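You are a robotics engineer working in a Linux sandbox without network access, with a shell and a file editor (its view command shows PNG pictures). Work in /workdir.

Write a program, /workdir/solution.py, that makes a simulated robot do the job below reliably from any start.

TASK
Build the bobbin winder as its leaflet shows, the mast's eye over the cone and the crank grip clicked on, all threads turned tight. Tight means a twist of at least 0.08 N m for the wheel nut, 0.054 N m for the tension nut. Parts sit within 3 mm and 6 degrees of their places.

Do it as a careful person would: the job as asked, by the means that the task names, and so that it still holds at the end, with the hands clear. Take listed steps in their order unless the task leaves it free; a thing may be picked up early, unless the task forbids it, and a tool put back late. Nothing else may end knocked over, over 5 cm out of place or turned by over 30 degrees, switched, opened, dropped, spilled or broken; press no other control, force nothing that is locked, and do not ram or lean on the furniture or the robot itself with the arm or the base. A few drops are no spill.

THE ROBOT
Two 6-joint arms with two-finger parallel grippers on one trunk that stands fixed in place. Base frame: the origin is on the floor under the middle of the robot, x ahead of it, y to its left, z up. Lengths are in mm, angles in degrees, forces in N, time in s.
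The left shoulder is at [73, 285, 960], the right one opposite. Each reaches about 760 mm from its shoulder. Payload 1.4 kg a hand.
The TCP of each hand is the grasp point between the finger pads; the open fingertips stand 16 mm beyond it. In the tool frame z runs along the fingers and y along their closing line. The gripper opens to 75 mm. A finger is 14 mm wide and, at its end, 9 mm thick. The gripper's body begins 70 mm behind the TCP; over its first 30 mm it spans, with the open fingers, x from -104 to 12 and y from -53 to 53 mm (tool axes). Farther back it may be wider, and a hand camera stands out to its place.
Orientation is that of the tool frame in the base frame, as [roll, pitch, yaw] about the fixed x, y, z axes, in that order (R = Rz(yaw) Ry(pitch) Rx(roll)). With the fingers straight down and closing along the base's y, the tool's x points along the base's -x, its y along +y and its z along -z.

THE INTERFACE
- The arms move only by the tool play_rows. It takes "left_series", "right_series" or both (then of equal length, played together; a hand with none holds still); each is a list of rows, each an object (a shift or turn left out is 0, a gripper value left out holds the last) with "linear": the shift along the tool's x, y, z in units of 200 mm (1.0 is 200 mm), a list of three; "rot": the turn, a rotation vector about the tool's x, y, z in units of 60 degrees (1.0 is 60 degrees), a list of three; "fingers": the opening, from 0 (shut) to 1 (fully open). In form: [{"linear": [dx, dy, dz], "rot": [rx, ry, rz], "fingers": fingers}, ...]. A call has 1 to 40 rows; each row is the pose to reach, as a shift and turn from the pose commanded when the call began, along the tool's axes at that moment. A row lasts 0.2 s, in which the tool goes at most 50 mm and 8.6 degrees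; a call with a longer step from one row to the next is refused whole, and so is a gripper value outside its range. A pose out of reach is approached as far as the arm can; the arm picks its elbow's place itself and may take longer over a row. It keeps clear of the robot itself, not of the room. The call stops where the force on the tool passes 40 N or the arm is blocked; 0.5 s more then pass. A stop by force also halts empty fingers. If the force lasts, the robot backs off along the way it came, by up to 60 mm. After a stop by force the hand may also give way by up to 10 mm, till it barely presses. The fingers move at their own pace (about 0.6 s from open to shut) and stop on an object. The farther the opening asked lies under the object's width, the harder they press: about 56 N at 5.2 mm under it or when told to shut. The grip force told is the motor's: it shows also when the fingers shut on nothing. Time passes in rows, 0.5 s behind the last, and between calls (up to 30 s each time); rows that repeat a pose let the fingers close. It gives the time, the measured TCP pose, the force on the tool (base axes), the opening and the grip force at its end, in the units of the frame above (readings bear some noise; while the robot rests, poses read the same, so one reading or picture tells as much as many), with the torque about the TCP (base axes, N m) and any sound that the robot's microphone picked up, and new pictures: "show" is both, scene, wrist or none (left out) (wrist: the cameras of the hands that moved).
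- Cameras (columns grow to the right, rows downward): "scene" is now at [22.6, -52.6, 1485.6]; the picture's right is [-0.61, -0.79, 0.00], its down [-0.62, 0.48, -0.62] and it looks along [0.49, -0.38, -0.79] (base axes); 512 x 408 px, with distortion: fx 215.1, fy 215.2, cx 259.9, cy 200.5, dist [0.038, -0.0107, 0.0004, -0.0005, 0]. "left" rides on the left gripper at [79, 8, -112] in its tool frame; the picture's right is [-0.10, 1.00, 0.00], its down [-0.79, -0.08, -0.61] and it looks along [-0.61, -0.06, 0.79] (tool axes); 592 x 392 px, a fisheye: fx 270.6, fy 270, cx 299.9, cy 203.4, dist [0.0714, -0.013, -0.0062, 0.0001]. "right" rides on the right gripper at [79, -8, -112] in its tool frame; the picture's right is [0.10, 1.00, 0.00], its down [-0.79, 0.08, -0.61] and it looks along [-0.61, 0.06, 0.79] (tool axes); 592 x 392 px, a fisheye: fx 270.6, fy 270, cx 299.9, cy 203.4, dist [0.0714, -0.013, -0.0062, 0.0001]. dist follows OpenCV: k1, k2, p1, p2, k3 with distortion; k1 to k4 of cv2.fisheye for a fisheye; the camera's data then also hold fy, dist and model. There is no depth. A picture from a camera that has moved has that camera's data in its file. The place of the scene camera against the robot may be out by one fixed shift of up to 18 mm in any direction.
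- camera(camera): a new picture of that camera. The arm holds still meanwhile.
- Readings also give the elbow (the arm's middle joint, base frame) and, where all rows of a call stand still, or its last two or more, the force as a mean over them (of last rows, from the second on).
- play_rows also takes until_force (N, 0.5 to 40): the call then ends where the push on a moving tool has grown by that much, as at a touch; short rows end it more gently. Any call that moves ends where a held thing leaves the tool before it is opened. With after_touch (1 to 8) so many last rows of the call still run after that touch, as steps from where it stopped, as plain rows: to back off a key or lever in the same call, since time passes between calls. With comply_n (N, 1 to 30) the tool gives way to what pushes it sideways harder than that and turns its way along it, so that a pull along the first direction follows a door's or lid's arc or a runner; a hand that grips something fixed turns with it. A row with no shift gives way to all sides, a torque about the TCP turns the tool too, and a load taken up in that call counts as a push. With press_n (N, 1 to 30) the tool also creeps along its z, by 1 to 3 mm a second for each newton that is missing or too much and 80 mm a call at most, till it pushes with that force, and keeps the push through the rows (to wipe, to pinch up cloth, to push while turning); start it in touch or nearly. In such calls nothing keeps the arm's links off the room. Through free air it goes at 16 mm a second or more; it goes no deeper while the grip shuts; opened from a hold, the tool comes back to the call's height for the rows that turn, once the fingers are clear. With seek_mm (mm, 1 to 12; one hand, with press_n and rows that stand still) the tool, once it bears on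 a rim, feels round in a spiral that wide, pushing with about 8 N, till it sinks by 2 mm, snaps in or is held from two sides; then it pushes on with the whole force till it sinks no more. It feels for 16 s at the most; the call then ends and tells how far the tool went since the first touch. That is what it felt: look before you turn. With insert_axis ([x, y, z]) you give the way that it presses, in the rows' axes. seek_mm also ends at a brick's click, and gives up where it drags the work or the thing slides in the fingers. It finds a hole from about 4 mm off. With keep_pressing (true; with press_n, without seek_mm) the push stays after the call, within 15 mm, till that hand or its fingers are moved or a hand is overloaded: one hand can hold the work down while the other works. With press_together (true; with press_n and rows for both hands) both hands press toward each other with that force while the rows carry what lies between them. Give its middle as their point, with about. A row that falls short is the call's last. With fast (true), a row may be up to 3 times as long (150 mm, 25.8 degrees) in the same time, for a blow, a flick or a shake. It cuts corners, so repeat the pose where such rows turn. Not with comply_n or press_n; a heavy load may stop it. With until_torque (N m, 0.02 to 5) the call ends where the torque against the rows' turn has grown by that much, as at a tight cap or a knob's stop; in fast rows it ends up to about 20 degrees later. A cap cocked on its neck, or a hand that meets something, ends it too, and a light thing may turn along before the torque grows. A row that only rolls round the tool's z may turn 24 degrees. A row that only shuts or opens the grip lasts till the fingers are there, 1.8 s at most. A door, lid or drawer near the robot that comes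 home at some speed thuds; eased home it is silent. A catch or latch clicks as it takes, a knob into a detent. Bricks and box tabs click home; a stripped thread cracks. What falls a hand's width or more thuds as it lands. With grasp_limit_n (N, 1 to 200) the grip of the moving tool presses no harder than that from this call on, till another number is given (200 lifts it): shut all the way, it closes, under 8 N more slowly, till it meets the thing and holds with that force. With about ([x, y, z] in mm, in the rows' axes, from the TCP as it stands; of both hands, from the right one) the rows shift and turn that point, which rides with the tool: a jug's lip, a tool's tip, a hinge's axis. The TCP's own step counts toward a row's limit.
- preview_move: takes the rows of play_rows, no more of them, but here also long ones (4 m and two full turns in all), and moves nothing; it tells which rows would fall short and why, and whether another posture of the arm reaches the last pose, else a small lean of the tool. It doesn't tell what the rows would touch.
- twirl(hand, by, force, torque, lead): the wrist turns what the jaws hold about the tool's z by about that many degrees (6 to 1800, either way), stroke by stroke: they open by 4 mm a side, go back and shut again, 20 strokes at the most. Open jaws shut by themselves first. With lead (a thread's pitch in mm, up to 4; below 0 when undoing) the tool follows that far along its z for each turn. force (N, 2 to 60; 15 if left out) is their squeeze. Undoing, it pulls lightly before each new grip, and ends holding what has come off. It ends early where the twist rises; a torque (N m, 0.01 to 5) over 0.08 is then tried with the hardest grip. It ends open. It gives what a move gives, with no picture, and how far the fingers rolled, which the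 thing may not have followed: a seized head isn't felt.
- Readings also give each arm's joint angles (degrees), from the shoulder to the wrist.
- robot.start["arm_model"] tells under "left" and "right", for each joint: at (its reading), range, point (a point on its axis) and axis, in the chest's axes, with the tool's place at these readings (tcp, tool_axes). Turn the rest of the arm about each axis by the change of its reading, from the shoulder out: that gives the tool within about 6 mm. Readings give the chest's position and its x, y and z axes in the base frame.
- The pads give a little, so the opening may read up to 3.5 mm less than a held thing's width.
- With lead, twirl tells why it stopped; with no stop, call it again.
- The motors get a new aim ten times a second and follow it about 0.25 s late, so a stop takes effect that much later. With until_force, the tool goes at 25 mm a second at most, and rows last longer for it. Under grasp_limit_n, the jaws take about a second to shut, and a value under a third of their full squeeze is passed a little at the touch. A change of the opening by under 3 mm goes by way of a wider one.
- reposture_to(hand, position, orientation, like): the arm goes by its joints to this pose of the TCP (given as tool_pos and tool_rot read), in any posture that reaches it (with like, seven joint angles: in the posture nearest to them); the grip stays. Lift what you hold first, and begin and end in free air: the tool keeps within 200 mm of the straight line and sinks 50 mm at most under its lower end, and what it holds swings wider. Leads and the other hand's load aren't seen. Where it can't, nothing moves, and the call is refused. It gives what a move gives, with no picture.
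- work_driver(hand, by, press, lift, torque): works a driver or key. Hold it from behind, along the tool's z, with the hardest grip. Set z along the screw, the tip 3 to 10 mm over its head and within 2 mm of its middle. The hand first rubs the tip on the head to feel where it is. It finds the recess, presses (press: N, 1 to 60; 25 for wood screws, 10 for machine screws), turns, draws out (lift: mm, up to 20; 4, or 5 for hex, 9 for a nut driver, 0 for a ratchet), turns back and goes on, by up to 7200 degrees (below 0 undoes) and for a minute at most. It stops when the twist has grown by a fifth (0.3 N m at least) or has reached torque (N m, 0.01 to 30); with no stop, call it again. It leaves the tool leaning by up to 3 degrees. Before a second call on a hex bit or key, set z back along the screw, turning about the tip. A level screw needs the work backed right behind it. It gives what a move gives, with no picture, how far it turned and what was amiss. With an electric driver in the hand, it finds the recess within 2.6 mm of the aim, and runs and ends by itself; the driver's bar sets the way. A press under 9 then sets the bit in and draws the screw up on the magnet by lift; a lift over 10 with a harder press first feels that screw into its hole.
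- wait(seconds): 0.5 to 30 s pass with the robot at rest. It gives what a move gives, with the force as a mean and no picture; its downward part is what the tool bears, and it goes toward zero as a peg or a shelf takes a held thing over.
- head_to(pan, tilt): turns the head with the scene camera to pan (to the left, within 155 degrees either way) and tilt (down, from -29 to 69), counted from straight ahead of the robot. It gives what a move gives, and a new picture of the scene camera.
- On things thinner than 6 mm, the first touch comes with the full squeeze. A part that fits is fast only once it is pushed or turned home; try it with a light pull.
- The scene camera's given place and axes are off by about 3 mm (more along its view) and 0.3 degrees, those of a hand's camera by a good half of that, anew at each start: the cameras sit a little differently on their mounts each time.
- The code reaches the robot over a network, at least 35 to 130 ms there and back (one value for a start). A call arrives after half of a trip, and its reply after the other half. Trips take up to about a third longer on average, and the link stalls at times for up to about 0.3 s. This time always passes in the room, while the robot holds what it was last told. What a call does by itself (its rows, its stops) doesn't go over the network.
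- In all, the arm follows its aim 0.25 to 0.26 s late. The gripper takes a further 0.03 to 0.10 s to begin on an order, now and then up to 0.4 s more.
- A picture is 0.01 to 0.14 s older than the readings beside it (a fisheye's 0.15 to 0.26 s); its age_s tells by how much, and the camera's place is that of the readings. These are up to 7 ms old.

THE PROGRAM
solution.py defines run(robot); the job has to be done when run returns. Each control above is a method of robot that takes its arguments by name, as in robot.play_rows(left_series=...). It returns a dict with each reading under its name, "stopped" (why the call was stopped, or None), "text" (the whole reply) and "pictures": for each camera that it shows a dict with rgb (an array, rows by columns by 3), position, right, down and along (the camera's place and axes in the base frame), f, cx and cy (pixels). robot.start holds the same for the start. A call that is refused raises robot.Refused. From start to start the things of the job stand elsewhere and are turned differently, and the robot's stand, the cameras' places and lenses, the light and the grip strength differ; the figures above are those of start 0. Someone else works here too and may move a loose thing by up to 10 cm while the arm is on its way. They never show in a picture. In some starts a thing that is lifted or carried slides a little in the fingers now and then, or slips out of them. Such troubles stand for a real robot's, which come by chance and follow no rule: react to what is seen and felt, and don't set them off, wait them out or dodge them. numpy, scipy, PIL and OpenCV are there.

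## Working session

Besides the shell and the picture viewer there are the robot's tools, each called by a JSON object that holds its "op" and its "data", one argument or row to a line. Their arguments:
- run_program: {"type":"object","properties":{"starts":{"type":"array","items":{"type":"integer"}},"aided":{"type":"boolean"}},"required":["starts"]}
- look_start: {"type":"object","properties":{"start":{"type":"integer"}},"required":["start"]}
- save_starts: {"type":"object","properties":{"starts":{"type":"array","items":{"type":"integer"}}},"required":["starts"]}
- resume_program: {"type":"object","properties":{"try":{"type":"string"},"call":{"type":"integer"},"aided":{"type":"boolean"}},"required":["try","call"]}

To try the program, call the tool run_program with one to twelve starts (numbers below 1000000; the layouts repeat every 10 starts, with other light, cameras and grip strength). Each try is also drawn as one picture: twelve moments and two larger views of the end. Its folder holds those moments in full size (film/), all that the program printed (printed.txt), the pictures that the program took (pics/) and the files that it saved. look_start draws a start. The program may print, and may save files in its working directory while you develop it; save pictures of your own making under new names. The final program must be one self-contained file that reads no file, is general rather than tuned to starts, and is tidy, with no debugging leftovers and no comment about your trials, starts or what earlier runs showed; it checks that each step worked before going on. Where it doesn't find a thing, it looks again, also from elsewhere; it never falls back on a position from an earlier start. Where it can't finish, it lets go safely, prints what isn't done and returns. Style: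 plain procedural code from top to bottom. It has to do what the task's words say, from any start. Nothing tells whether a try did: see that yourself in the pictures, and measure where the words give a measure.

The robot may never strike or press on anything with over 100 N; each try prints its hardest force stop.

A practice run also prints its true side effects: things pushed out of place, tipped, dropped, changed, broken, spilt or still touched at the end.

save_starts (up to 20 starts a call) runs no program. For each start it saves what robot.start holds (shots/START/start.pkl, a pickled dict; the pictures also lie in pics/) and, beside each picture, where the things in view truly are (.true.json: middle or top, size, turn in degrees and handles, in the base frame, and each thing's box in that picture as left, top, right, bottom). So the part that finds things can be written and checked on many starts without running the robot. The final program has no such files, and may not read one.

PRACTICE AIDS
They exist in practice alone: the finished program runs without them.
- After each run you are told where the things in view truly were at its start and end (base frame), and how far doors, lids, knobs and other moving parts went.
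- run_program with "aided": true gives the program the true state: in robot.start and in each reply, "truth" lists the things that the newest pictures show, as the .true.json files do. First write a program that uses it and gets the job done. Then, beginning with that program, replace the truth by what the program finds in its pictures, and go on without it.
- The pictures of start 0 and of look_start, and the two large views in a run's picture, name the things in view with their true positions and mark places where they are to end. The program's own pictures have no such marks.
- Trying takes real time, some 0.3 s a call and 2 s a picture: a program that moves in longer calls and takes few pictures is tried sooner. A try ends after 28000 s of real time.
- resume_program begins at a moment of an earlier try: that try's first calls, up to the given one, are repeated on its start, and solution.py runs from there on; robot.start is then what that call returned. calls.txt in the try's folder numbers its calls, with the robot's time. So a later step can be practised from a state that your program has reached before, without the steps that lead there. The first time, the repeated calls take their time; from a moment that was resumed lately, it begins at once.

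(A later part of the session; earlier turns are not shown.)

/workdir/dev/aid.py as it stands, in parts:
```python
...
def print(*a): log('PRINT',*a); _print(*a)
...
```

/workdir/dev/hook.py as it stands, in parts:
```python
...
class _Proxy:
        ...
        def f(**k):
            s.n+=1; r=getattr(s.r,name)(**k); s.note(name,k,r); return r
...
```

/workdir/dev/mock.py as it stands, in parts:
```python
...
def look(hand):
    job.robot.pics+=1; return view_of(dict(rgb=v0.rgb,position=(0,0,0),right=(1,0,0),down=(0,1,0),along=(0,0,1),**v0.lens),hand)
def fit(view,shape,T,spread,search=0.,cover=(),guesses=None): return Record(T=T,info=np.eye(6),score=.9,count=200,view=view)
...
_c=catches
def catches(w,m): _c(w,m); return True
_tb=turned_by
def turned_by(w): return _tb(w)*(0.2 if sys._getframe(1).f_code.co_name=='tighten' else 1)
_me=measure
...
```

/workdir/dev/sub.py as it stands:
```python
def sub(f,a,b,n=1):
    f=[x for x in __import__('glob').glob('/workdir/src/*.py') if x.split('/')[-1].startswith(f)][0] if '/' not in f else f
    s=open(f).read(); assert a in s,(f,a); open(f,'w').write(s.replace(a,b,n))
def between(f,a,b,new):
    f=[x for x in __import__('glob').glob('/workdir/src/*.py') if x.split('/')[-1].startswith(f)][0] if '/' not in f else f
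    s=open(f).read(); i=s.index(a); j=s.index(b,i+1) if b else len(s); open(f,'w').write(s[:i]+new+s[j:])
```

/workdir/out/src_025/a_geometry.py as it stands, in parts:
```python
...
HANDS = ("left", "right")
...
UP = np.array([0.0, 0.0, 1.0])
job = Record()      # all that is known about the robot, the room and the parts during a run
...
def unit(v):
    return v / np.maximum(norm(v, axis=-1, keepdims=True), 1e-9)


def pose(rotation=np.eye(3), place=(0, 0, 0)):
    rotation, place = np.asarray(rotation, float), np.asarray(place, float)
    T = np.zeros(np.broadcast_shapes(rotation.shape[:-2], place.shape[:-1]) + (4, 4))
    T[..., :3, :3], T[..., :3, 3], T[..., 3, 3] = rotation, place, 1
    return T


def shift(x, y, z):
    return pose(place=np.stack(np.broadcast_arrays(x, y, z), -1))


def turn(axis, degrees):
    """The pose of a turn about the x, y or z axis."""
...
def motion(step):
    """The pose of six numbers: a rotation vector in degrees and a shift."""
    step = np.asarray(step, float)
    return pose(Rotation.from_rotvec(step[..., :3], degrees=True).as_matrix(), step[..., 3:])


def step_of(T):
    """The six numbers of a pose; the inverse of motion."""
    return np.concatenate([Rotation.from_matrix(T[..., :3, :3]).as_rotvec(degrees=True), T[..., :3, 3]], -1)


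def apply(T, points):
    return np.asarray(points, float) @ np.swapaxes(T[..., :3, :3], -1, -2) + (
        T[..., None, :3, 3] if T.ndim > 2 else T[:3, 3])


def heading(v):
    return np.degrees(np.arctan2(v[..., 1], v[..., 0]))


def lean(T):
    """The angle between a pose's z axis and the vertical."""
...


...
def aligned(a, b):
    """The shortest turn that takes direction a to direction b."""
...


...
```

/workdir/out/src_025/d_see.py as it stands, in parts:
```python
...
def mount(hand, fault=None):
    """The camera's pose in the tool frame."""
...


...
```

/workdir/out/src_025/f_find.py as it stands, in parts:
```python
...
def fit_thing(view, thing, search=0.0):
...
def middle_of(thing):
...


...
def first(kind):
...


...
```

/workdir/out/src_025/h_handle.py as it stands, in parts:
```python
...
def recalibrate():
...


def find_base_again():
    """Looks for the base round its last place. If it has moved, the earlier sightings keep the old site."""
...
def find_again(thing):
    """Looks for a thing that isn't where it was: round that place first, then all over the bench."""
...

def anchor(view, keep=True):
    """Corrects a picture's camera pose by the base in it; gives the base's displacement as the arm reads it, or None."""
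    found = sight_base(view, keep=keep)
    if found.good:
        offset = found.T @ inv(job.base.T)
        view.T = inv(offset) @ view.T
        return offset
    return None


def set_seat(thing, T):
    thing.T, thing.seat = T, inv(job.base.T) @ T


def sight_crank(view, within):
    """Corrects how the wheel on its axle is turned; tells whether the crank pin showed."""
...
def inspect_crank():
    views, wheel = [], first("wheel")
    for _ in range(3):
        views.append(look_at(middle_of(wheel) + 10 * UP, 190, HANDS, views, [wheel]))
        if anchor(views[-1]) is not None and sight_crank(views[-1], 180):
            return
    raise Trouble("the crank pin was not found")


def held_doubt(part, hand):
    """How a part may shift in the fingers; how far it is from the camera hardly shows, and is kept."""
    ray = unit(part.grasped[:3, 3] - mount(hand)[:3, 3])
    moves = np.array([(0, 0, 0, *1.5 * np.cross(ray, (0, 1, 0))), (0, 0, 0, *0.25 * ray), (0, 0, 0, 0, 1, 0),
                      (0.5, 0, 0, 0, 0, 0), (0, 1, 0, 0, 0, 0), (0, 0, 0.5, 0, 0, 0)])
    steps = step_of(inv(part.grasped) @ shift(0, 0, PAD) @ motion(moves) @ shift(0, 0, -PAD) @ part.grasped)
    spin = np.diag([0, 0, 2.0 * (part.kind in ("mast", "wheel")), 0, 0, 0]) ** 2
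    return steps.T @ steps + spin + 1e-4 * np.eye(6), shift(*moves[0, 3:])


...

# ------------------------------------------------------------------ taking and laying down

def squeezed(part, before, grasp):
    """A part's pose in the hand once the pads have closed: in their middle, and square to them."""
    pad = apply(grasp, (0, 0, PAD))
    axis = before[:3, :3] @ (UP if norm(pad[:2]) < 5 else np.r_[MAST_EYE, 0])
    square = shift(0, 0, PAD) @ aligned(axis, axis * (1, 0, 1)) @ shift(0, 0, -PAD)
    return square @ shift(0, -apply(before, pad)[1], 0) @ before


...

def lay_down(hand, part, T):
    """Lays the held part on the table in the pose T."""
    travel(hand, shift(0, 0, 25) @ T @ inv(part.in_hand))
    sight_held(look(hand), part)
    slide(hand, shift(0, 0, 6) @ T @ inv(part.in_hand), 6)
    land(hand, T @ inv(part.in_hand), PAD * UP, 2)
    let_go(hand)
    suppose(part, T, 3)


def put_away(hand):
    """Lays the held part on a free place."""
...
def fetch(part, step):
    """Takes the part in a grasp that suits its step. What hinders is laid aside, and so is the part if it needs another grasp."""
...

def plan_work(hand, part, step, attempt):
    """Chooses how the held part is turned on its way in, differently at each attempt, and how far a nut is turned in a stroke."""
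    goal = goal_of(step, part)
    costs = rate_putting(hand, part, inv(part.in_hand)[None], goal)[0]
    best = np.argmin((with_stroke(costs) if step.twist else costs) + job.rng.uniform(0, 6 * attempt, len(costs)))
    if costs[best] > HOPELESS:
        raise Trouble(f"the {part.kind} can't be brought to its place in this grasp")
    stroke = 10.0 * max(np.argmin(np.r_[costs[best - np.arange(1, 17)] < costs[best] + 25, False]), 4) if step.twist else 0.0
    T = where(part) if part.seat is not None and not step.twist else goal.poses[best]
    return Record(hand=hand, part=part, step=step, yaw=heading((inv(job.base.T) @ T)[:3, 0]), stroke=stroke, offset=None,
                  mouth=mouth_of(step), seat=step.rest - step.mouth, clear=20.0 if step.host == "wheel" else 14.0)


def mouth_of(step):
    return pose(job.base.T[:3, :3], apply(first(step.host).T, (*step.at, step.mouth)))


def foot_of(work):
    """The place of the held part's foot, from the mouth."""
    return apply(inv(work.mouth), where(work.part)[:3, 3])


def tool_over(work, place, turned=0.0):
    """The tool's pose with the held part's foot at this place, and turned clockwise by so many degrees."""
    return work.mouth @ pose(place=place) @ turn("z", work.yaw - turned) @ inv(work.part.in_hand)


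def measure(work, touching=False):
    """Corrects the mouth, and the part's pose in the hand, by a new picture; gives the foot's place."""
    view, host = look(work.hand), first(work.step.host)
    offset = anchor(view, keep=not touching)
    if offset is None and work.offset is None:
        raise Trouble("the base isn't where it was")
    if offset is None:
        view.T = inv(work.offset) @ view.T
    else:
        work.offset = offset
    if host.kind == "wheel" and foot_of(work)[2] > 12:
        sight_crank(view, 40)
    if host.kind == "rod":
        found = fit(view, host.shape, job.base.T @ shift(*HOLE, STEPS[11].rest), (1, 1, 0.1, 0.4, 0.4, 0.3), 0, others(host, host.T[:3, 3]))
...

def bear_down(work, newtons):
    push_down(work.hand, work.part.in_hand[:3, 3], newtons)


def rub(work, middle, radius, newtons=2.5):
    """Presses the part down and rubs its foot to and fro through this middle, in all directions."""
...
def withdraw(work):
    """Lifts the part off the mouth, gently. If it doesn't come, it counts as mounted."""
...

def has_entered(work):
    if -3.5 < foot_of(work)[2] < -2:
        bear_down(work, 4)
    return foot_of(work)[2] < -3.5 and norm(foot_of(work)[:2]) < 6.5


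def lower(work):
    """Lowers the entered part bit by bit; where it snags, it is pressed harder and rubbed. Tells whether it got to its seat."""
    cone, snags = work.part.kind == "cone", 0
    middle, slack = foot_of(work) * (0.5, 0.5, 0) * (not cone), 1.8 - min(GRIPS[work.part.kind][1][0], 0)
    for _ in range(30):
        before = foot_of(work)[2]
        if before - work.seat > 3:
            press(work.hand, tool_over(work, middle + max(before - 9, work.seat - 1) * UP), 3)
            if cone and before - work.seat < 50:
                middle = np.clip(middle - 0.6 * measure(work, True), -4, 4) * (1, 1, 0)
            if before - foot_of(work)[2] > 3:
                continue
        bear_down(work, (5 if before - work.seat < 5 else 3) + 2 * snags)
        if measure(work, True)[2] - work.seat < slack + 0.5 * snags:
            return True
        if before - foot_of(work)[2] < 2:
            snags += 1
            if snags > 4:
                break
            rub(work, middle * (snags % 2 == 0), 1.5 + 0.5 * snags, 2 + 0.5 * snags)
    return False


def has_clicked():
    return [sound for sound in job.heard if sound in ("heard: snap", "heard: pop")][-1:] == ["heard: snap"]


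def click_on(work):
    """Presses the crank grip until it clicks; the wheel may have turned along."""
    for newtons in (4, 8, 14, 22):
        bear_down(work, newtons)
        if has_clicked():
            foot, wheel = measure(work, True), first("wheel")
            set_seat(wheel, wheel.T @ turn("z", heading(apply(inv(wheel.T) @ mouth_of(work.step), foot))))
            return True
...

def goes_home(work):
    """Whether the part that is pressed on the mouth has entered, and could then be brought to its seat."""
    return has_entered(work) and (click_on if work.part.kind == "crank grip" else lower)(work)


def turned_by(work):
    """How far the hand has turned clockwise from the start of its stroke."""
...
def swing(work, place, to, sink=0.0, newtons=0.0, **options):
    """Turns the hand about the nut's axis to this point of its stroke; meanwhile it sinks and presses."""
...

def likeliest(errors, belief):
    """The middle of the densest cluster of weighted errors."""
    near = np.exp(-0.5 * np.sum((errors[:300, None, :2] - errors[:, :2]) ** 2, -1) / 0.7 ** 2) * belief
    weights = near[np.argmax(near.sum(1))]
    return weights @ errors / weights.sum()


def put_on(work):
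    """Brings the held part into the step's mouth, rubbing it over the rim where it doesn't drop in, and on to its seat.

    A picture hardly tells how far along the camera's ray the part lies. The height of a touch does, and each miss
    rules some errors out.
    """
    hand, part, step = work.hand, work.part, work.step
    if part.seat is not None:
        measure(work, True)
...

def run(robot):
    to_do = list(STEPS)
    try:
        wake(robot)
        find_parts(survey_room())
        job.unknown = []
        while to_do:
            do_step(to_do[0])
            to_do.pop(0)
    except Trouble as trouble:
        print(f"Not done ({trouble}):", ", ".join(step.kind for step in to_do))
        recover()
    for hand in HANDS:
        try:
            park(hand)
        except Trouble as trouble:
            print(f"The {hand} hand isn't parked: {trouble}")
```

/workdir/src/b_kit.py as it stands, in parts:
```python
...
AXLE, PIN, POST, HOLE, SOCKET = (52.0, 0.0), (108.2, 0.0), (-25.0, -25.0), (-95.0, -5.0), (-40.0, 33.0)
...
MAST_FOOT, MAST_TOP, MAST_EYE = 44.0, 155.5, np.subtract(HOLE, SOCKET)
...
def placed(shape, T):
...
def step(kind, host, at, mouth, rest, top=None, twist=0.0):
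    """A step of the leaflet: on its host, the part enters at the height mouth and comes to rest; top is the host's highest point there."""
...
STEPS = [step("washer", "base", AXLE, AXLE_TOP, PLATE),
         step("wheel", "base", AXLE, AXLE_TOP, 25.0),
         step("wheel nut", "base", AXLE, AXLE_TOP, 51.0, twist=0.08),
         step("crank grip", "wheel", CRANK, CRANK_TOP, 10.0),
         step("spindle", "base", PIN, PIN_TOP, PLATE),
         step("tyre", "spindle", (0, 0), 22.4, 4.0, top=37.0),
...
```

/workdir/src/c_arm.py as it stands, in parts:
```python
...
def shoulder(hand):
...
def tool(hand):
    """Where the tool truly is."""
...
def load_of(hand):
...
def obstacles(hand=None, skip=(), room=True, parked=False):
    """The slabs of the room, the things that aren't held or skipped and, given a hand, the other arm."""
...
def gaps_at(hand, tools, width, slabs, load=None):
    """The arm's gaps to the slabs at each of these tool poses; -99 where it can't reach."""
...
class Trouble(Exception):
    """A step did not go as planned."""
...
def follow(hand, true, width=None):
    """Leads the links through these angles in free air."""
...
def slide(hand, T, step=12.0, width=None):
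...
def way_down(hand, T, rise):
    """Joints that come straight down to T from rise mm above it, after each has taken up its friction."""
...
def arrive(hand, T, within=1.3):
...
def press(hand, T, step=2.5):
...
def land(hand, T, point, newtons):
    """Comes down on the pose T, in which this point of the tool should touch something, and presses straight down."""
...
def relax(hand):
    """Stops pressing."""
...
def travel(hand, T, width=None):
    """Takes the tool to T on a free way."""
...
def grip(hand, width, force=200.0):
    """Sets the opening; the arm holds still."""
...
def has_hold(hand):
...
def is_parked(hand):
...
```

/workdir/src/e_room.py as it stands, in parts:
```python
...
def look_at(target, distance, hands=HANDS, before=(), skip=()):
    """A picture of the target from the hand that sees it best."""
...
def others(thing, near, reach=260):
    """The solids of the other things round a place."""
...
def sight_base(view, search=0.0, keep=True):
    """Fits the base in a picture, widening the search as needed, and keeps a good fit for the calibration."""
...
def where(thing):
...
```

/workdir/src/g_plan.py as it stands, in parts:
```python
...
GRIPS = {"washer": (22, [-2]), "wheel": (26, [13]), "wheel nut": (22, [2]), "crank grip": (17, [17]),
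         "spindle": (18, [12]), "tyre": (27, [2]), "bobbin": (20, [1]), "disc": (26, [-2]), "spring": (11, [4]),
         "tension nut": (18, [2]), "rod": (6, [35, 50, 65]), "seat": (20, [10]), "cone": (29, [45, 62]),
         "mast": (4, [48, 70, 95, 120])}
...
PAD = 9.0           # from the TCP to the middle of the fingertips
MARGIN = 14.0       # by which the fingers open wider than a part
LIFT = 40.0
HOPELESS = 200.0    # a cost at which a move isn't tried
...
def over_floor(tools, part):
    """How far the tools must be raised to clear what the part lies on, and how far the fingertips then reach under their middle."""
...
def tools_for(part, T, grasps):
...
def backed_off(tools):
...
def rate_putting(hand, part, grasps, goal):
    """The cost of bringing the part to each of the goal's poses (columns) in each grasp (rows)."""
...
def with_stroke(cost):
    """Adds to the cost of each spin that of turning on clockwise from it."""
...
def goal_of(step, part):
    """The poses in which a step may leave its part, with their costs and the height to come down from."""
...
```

```bash
cd /workdir; python - <<'E'
exec(open('dev/sub.py').read())
between('h','def anchor(','def set_seat','''def anchor(view, keep=True, usual=np.eye(4)):
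    """Corrects a picture's camera pose by the base in it, or else by the usual offset.

    Gives the base's offset as the arm reads it, and whether the base is missing where it should show.
    """
    found = sight_base(view, keep=keep)
    offset = found.T @ inv(job.base.T) if found.score > 0.5 and found.count > 25 else usual
    view.T = inv(offset) @ view.T
    return offset, found.score <= 0.5 and found.count > 90


''')
sub('h','''        if anchor(views[-1]) is not None and sight_crank(views[-1], 180):
''','''        anchor(views[-1])
        if sight_crank(views[-1], 180):
''')
between('h','def held_doubt','# ------------------------------------------------------------------ taking','''def rod_pose():
    return job.base.T @ shift(*HOLE, STEPS[11].rest)


def sight_rod(view):
    """Corrects how the rod leans in its wide hole."""
    rod = first("rod")
    leans = [(0, 0)] + [(3.3, way) for way in range(0, 360, 60)] + [(6.3, way) for way in range(0, 360, 30)]
    fits = [fit(view, rod.shape, rod_pose() @ turn("z", way) @ turn("y", angle), (1.2, 1.2, 0.1, 0.4, 0.4, 0.3), 0, others(rod, rod.T[:3, 3]))
            for angle, way in leans]
    found = max(fits, key=lambda f: f.score - 0.012 * lean(inv(rod_pose()) @ f.T))
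    if found.score > 0.42 and found.count > 15:
        set_seat(rod, found.T)


def held_doubt(part, hand):
    """How a part may lie otherwise in the fingers, and the likeliest shift. Its distance from the camera hardly shows, and is kept."""
    ray = unit(part.grasped[:3, 3] - mount(hand)[:3, 3])
    likely, unlikely = 1.5 * np.cross(ray, (0, 1, 0)), 0.25 * ray
    if part.kind == "mast":
        likely, unlikely = 2 * part.axis, 0.5 * np.cross(part.axis, (0, 1, 0))
    moves = np.array([(0, 0, 0, *likely), (0, 0, 0, *unlikely), (0, 0, 0, 0, 1, 0), (0.5, 0, 0, 0, 0, 0), (0, 1, 0, 0, 0, 0), (0, 0, 0.5, 0, 0, 0)])
    steps = step_of(inv(part.grasped) @ shift(0, 0, PAD) @ motion(moves) @ shift(0, 0, -PAD) @ part.grasped)
    spin = np.diag([0, 0, 2.0 * (part.kind in ("mast", "wheel")), 0, 0, 0]) ** 2
    return steps.T @ steps + spin + 1e-4 * np.eye(6), likely


def sight_held(view, part, touching=False):
    """Corrects the pose of a part in the hand, which may have slid or, if it is long, swung there on the way."""
    if not has_hold(view.hand):
        raise Trouble(f"the {part.kind} has left the hand")
    T, (doubt, likely) = view.T @ inv(mount(view.hand)), held_doubt(part, view.hand)
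    cover, pads = others(part, T[:3, 3]), T @ shift(0, 0, PAD)
    shares = np.array([0, 1, -1, 2, -2] if part.kind == "mast" else [0, 1, -1])
    fits = [fit(view, part.shape, T @ shift(*share * likely) @ part.grasped, doubt, 0, cover) for share in shares]
    found = fits[np.argmax([f.score for f in fits] - 0.04 * abs(shares))]
    if found.score < 0.75 * part.clearness and not touching:
        swings = (0, -7, 7, -15, 15, -25, 25) if part.kind in ("mast", "cone", "rod", "wheel") else (0,)
        slips = [(down, angle) for down in (0, 3, 6, 10) for angle in swings if down or angle]
        fits = [fit(view, part.shape, shift(0, 0, -down) @ pads @ turn("y", angle) @ inv(pads) @ T @ part.grasped, 2 * doubt, 0, cover)
                for down, angle in slips]
        again = fits[np.argmax([f.score for f in fits] - abs(np.array(slips)) @ (0.004, 0.004))]
        if again.score > max(found.score + 0.2, 0.5):
            part.slid += norm(((inv(T) @ again.T) - part.grasped)[:3, 3])
            found, part.grasped = again, inv(T) @ again.T
    part.in_hand = inv(T) @ found.T
    return found


''')
between('h','def squeezed','def lay_down','''def note_hold(part, before, grasp):
    """Notes a part's pose in the hand once the pads have closed: in their middle, and square to them."""
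    pad = apply(grasp, (0, 0, PAD))
    axis = before[:3, :3] @ (UP if norm(pad[:2]) < 5 else np.r_[MAST_EYE, 0])
    part.axis, part.clearness, part.slid = unit(axis * (1, 0, 1)), 0.5, 0.0
    square = shift(0, 0, PAD) @ aligned(axis, part.axis) @ shift(0, 0, -PAD)
    part.in_hand = part.grasped = square @ shift(0, -apply(before, pad)[1], 0) @ before


def pick(hand, part, grasp, lift=True):
    """Takes a part in this grasp, and lifts it."""
    arm, width, height = job.arms[hand], GRIPS[part.kind][0], middle_of(part)[2]
    travel(hand, backed_off(tools_for(part, part.T, grasp)), width + MARGIN)
    touch = over_floor(part.T @ grasp, part)[0] > 1
    for search in (8, 4, 3, 3):
        seen, part.T = part.T, shift(0, 0, height - middle_of(part)[2]) @ part.T
        found = fit_thing(look(hand), part, search)
        part.T = found.T if found.good else seen
        if not found.good and search > 4 and part.seat is None:
            raise Trouble(f"the {part.kind} isn't where it was")
        target = tools_for(part, part.T, grasp)
        if norm((tool(hand) - shift(0, 0, 4 * touch) @ target)[:3, 3] * (1, 1, 1 - 0.6 * touch)) < 1.6:
            break
        arrive(hand, shift(0, 0, 4 * touch) @ target)
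    if touch:
        land(hand, target, PAD * UP, 2)
        relax(hand)
    before = inv(tool(hand)) @ part.T
    grip(hand, 0)
    if not (has_hold(hand) and 0.6 * width - 2 < arm.width < 1.3 * width + 7):
        raise Trouble(f"the fingers missed the {part.kind}")
    note_hold(part, before, grasp)
    arm.holds = part
    if lift:
        part.seat = None
        slide(hand, shift(0, 0, LIFT) @ tool(hand), 8)
        part.clearness = sight_held(look(hand), part).score


def back_away(hand):
    """Draws the hand a little away from where it is, on the freest of a few ways."""
    T = tool(hand)
    ways = np.array([backed_off(T), T @ shift(0, 0, -30), shift(0, 0, 35) @ T, shift(*25 * unit(shoulder(hand) - T[:3, 3]) + 12 * UP) @ T])
    gaps = gaps_at(hand, ways, job.arms[hand].width, obstacles(hand), load_of(hand)).min(-1)
    slide(hand, ways[np.argmax(np.minimum(gaps, 1))], 10)


def let_go(hand):
    """Opens the hand where it is and draws it away."""
    arm = job.arms[hand]
    relax(hand)
    if arm.holds:
        arm.holds.T = where(arm.holds)
    grip(hand, arm.width + MARGIN)
    arm.holds = None
    back_away(hand)


''')
between('h','def plan_work','def bear_down','''def plan_work(hand, part, step, attempt):
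    """Chooses how the held part is turned on its way in, differently at each attempt, and how far a nut is turned in a stroke."""
    goal = goal_of(step, part)
    costs = rate_putting(hand, part, inv(part.in_hand)[None], goal)[0]
    best = np.argmin((with_stroke(costs) if step.twist else costs) + job.rng.uniform(0, 6 * attempt, len(costs)))
    if costs[best] > HOPELESS:
        raise Trouble(f"the {part.kind} can't be brought to its place in this grasp")
    stroke = 10.0 * max(np.argmin(np.r_[costs[best - np.arange(1, 17)] < costs[best] + 25, False]), 4) if step.twist else 0.0
    T = where(part) if part.seat is not None and not step.twist else goal.poses[best]
    return Record(hand=hand, part=part, step=step, yaw=yaw_on_base(T), stroke=stroke, offset=np.eye(4), error=np.zeros(3),
                  mouth=mouth_of(step), seat=step.rest - step.mouth, clear={"crank grip": 20.0, "seat": 34.0}.get(step.kind, 14.0))


def yaw_on_base(T):
    return heading((inv(job.base.T) @ T)[:3, 0])


def mouth_of(step):
    return pose(job.base.T[:3, :3], apply(first(step.host).T, (*step.at, step.mouth)))


def foot_of(work):
    """The place of the held part's foot, from the mouth."""
    return apply(inv(work.mouth) @ where(work.part) @ turn("z", -work.yaw), work.error)


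def tool_over(work, place, turned=0.0):
    """The tool's pose with the held part's foot at this place, and turned clockwise by so many degrees."""
    return work.mouth @ pose(place=place) @ turn("z", -turned) @ shift(*-work.error) @ turn("z", work.yaw) @ inv(work.part.in_hand)


def measure(work, touching=False):
    """Corrects the mouth, and the part's pose in the hand, by a new picture; gives the foot's place."""
    view = look(work.hand)
    work.offset, missing = anchor(view, not touching, work.offset)
    above = foot_of(work)[2] > work.clear - 8
    if missing and above:
        raise Trouble("the base isn't where it was")
    if above and work.part.kind == "crank grip":
        sight_crank(view, 40)
    if above and work.part.kind == "seat":
        sight_rod(view)
    sight_held(view, work.part, touching)
    work.mouth = work.offset @ mouth_of(work.step)
    return foot_of(work)


''')
between('h','def has_entered','def has_clicked','''def has_entered(work):
    if -3.5 < foot_of(work)[2] < -2:
        bear_down(work, 4)
    return foot_of(work)[2] < -3.5


def lower_cone(work):
    """The cone's wide mouth needs no search: it is led down by sight and centred over its seat. Tells whether it got there."""
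    aim = np.zeros(3)
    for height in work.seat + np.array([50, 32, 16, 5, -1]):
        press(work.hand, tool_over(work, aim + height * UP), 4)
        foot = measure(work, True)
        if foot[2] > height + 8:
            return False
        aim = np.clip(aim - 0.6 * foot, -4, 4) * (1, 1, 0)
    return True


def lower(work):
    """Lowers the entered part bit by bit; where it snags, it is pressed harder and rubbed.

    Tells whether it got to its seat or, the first time, so far in that it can be left to drop there.
    """
    kind, snags = work.part.kind, 0
    if kind == "seat":
        set_seat(first("rod"), rod_pose())
        work.mouth = work.offset @ mouth_of(work.step)
    middle = np.clip(0.5 * foot_of(work), -1.5, 1.5) * (1, 1, 0) * (kind != "seat")
    for _ in range(30):
        before = foot_of(work)[2]
        if before - work.seat > 3:
            press(work.hand, tool_over(work, middle + max(before - 9, work.seat - 1) * UP), 3)
            if before - foot_of(work)[2] > 3:
                continue
        bear_down(work, (4 if before - work.seat < 5 else 3) + 2 * snags)
        foot = measure(work, True)
        astray = norm(foot[:2]) > (6.5 if kind == "spring" else 12)
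        if foot[2] - work.seat < 1.8 - min(GRIPS[kind][1][0], 0) + 0.5 * snags:
            return not astray
        if before - foot[2] < 2:
            snags += 1
            if snags > (3 if foot[2] < -6 else 1):
                return foot[2] < (-14 if kind == "mast" else -8) and not astray and work.part.seat is None
            rub(work, middle * (snags % 2 == 0), 1.5 + 0.5 * snags, 2 + 0.5 * snags)
    return False


''')
between('h','def goes_home','def turned_by','''def goes_home(work):
    """Whether the part that is pressed on the mouth has entered, and could then be brought to its seat."""
    return has_entered(work) and {"crank grip": click_on, "cone": lower_cone}.get(work.part.kind, lower)(work)


''')
between('h','def catches','def likeliest','''def holds_fast(work):
    """Tries with a light pull whether the nut has caught its thread."""
    relax(work.hand)
    before = measure(work, True)
    press(work.hand, shift(0, 0, 9) @ tool(work.hand))
    return measure(work, True)[2] - before[2] < 2.5


def catches(work, middle):
    """Turns the nut that is pressed on the thread by a stroke; tells whether it has caught."""
    rub(work, middle, 1.0)
    swing(work, np.r_[middle[:2], foot_of(work)[2]], work.stroke, newtons=2.5)
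    return holds_fast(work)


def tighten(work):
    """Turns the nut that has caught, stroke by stroke, until the twist rises early in a stroke that follows a stop."""
    hand, nut, stopped = work.hand, work.part, False
    relax(hand)
    place = foot_of(work) * (0.5, 0.5, 1)
    for _ in range(int(4500 / work.stroke)):
        set_seat(nut, mouth_of(work.step) @ shift(0, 0, place[2]))
        grip(hand, GRIPS[nut.kind][0] + 10)
        swing(work, place, 0)
        grip(hand, 0, 35)
        if job.arms[hand].width < 0.7 * GRIPS[nut.kind][0]:
            break
        reply = swing(work, place, work.stroke, work.stroke / 360, until_torque=2.5 * work.step.twist)
        if reply["stopped"] and stopped and turned_by(work) < 60 and measure(work, True)[2] - work.seat < 3:
            return
        stopped, place[2] = bool(reply["stopped"]), max(place[2] - turned_by(work) / 360, work.seat - 0.5)
    raise Trouble(f"the {nut.kind} didn't get tight")


''')
between('h','def put_on','def run(','''def likely_errors(work):
    """Samples of how far the held part's foot may lie from where it seems: mostly along the camera's ray, or where the mast swings."""
    T, along, aside = inv(work.mouth) @ tool(work.hand), 1.2 + 0.3 * work.part.slid, 0.35
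    way = unit(foot_of(work) - (T @ mount(work.hand))[:3, 3])
    if work.part.kind == "mast":
        way, along, aside = np.cross(T[:3, 1], UP), along + 0.8, 0.7
    return aside * job.rng.standard_t(3, (2000, 3)) + along * job.rng.standard_t(3, (2000, 1)) * way


def search_mouth(work):
    """Lands the held part on the mouth, and rubs it over the rim where it doesn't drop in; tells whether it went home or caught.

    A picture hardly tells how far along the camera's ray the part lies. The height of a touch does, and each miss
    rules some errors out.
    """
    hand, twist, errors = work.hand, work.step.twist, likely_errors(work)
    belief, drift = np.ones(len(errors)), np.zeros(3)
    for attempt in range(7):
        follow(hand, way_down(hand, tool_over(work, 5 * UP - drift), 7))
        if not attempt:
            drift = np.clip(0.5 * measure(work), -1.5, 1.5) * (1, 1, 0)
        land(hand, tool_over(work, -drift), work.part.in_hand[:3, 3], 2.5)
        if not twist and goes_home(work):
            return True
        foot = measure(work, True)
        drift = np.clip(drift + 0.4 * foot, -2.5, 2.5) * (1, 1, 0)
        belief = belief * (np.exp(-0.5 * ((foot - work.error + errors)[:, 2] - 0.1) ** 2 / 0.7 ** 2) + 0.1)
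        work.error, middle = likeliest(errors, belief), -0.5 * drift
        if twist and norm(foot_of(work)[:2]) < 2 and catches(work, middle):
            return True
        for radius in (2, 2.7) if not twist and foot_of(work)[2] > -5 else ():
            rub(work, middle, radius + 0.2 * attempt)
            if goes_home(work):
                return True
            middle = np.clip(middle - 0.6 * foot_of(work), -3.5, 3.5)
        belief = belief * (1 - 0.6 * np.exp(-0.5 * np.sum((errors - work.error)[:, :2] ** 2, 1) / (0.6 if twist else 1.0) ** 2))
        work.error = likeliest(errors, belief)
        withdraw(work)
        slide(hand, tool_over(work, work.clear * UP), 14)
        measure(work)
    return False


def put_on(work):
    """Brings the held part to its seat, from where it already is if it has been let go there; a nut only onto its thread."""
    step, job.heard = work.step, []
    if work.part.seat is not None:
        measure(work, True)
        if holds_fast(work) if step.twist else goes_home(work):
            return
        withdraw(work)
    travel(work.hand, tool_over(work, (step.top - step.mouth + work.clear) * UP))
    measure(work)
    if not (lower_cone if step.kind == "cone" else search_mouth)(work):
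        withdraw(work)
        raise Trouble(f"the {step.kind} didn't go on")


def is_seated(part, step, views):
    """Looks from up to three sides whether the part that was let go sits in its place; if not, notes where it is."""
    rises, yaw, scores = np.arange(0, 2 + step.mouth - step.rest, 3.0), yaw_on_base(part.T), 0
    doubt = {"cone": (1, 1, 1.5, 2, 2, 0.7), "mast": (1.5, 1.5, 4, 0.6, 0.6, 1)}.get(part.kind, (1, 1, 1.5, 0.6, 0.6, 1))
    yaw = 90 * np.round(yaw / 90) if part.kind == "mast" else yaw
    for count in (1, 2, 3):
        set_seat(part, mouth_of(step) @ shift(0, 0, step.rest - step.mouth) @ turn("z", yaw))
        if len(views) < count:
            views.append(look_at(middle_of(part), 200, HANDS, views, [part]))
        anchor(views[-1])
        cover = others(part, part.T[:3, 3])
        fits = [fit(views[-1], part.shape, part.T @ shift(0, 0, rise), doubt, 0, cover) for rise in rises]
        scores = scores + np.array([found.score * (found.count > 15) for found in fits])
        if scores[0] > 0.42 * count and scores[0] > scores.max() - 0.12 * count and norm((fits[0].T - part.T)[:3, 3]) < 2.5:
            set_seat(part, fits[0].T)
            return True
    if scores.max() > 3 * 0.42:
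        set_seat(part, fits[np.argmax(scores)].T)
        return False
    seat = part.T
    job.unknown = [(s, 0.0) for s in placed(part.shape, seat)]
    try:
        find_again(part)
    except Trouble:
        print(f"The {part.kind} shows poorly in its place, and nowhere else.")
        set_seat(part, seat)
    job.unknown = []
    return part.seat is not None


def eye_is_over_cone(mast):
    """Looks which way the mounted mast's arm points, and notes it."""
    views, scores = [], 0
    poses = job.base.T @ shift(*SOCKET, STEPS[-1].rest) @ turn("z", np.arange(0, 360, 90))
    for _ in range(2):
        views.append(look_at(apply(mast.T, (0, 0, MAST_TOP - 30)), 210, HANDS, views, [mast]))
        anchor(views[-1])
        scores = scores + np.array([fit(views[-1], mast.shape[2:], T, (1, 1, 4, 1, 1, 2), 5).score for T in poses])
    best = np.argmax(scores + 0.3 * (np.sum(poses[:, :3, 0] * mast.T[:3, 0], 1) > 0.7))
    set_seat(mast, poses[best])
    mast.wrong_yaws += [90 * best] if best else []
    return best == 0


def fit_on(part, step, attempt):
    """One attempt at a step of the leaflet; tells whether the part then sits in its place."""
    hand = next((hand for hand in HANDS if job.arms[hand].holds is part), None)
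    if not hand and part.seat is None and part.T is not None and norm((part.T - mouth_of(step))[:2, 3]) < 20:
        seated = is_seated(part, step, []) and not step.twist
    else:
        if step.host == "wheel" and not hand:
            inspect_crank()
        work = plan_work(hand or fetch(part, step), part, step, attempt)
        put_on(work)
        if step.twist:
            tighten(work)
        set_seat(part, mouth_of(step) @ shift(0, 0, work.seat) @ turn("z", work.yaw))
        let_go(work.hand)
        seated = step.kind == "crank grip" and has_clicked() or is_seated(part, step, [look(work.hand)])
    recalibrate()
    if step.kind == "crank grip":
        return seated and has_clicked()
    return seated and (step.kind != "mast" or eye_is_over_cone(part))


def recover(keep=None):
    """Gets both hands clear after trouble, and free of any part but keep."""
    for hand, arm in job.arms.items():
        part = arm.holds
        try:
            if part and part.seat is None and has_hold(hand):
                if part is not keep:
                    put_away(hand)
            elif part or not is_parked(hand):
                let_go(hand)
        except Trouble as trouble:
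            print(f"The {hand} hand didn't get clear: {trouble}")


def do_step(step):
    part = next(thing for thing in job.things if thing.kind == step.kind and not thing.done)
    for attempt in range(8):
        try:
            if attempt:
                find_base_again()
            part.done = fit_on(part, step, attempt)
            if part.done:
                return
        except Trouble as trouble:
            print(f"Trying the {step.kind} again: {trouble}")
            recover(part if attempt % 2 == 0 or part.kind == "rod" else None)
    raise Trouble(f"the {step.kind} could not be fitted")


''')
E
grep -n "squeezed\|is_seated\|has_entered\|catches\|anchor" dev/aid.py dev/mock.py
```

```text
dev/aid.py:37:wrapf('is_seated',lambda r,w:log(' seated',r,'seen',(inb(w.part.T)-inb(mouth_of(w.step))-[0,0,w.seat]).round(1),'true',true_of(w.part,inb(mouth_of(w.step))+[0,0,w.seat])))
dev/aid.py:41:wrapf('has_entered',lambda r,w:log('  in?',r,foot_of(w).round(1)))
dev/aid.py:44:wrapf('catches',lambda r,w,m:log('  catches',r))
dev/mock.py:29:_c=catches
dev/mock.py:30:def catches(w,m): _c(w,m); return True
dev/mock.py:39:def loaded(hand,tools,point,forces): return joints_for(hand,pose(place=forces*2*UP*(sys._getframe(2).f_code.co_name not in('pick','lay_down','catches')))@tools)
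```

```bash
cd /workdir; ls; ls src dev; wc -l src/*; cat dev/build.sh
```

```text
__pycache__
dev
out
pics
runs
shots
solution.py
src
start0
dev:
__pycache__
aid.py
aims.py
base0.py
bias.py
build.sh
cal1.py
cal2.py
cal3.py
cal4.py
closeups.py
common.py
crops.py
data.py
dimbase.py
dimfit.py
dims.py
dims2.py
dims3.py
dims4.py
exp1.py
exp10.py
exp2.py
exp3.py
exp4.py
exp5.py
exp6.py
exp7.py
exp8.py
exp9.py
findtest.py
fing.py
fing2.py
fing3.py
fits.py
fric.py
fric2.py
fric3.py
heldmast.py
hist.py
hook.py
joints.py
jplot.py
kin.py
l2.sh
lag.py
layouts.py
leaf.py
lg.sh
lib0.py
maps.py
masts.py
masttest.py
mock.py
mont.py
moves.py
old_handle.py
parts0.py
pics.py
plantest.py
put.py
qs.py
reach.py
resid.py
resid2.py
room0.py
show5.py
show5b.py
showfit.py
showparts.py
showtag.py
slips.py
sub.py
topview.py
tr.py
vis.py
zoom.py

src:
a_geometry.py
b_kit.py
c_arm.py
d_see.py
e_room.py
f_find.py
g_plan.py
h_handle.py
    97 src/a_geometry.py
    78 src/b_kit.py
   432 src/c_arm.py
   315 src/d_see.py
   249 src/e_room.py
   291 src/f_find.py
   200 src/g_plan.py
   637 src/h_handle.py
  2299 total
#!/bin/sh
# usage: build.sh [experiment file]; "final" leaves the hook out
cd /workdir
if [ "$1" = final ]; then cat src/*.py > solution.py; else cat src/*.py dev/hook.py dev/aid.py $1 > solution.py; fi
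python -m py_compile solution.py && wc -l solution.py
```

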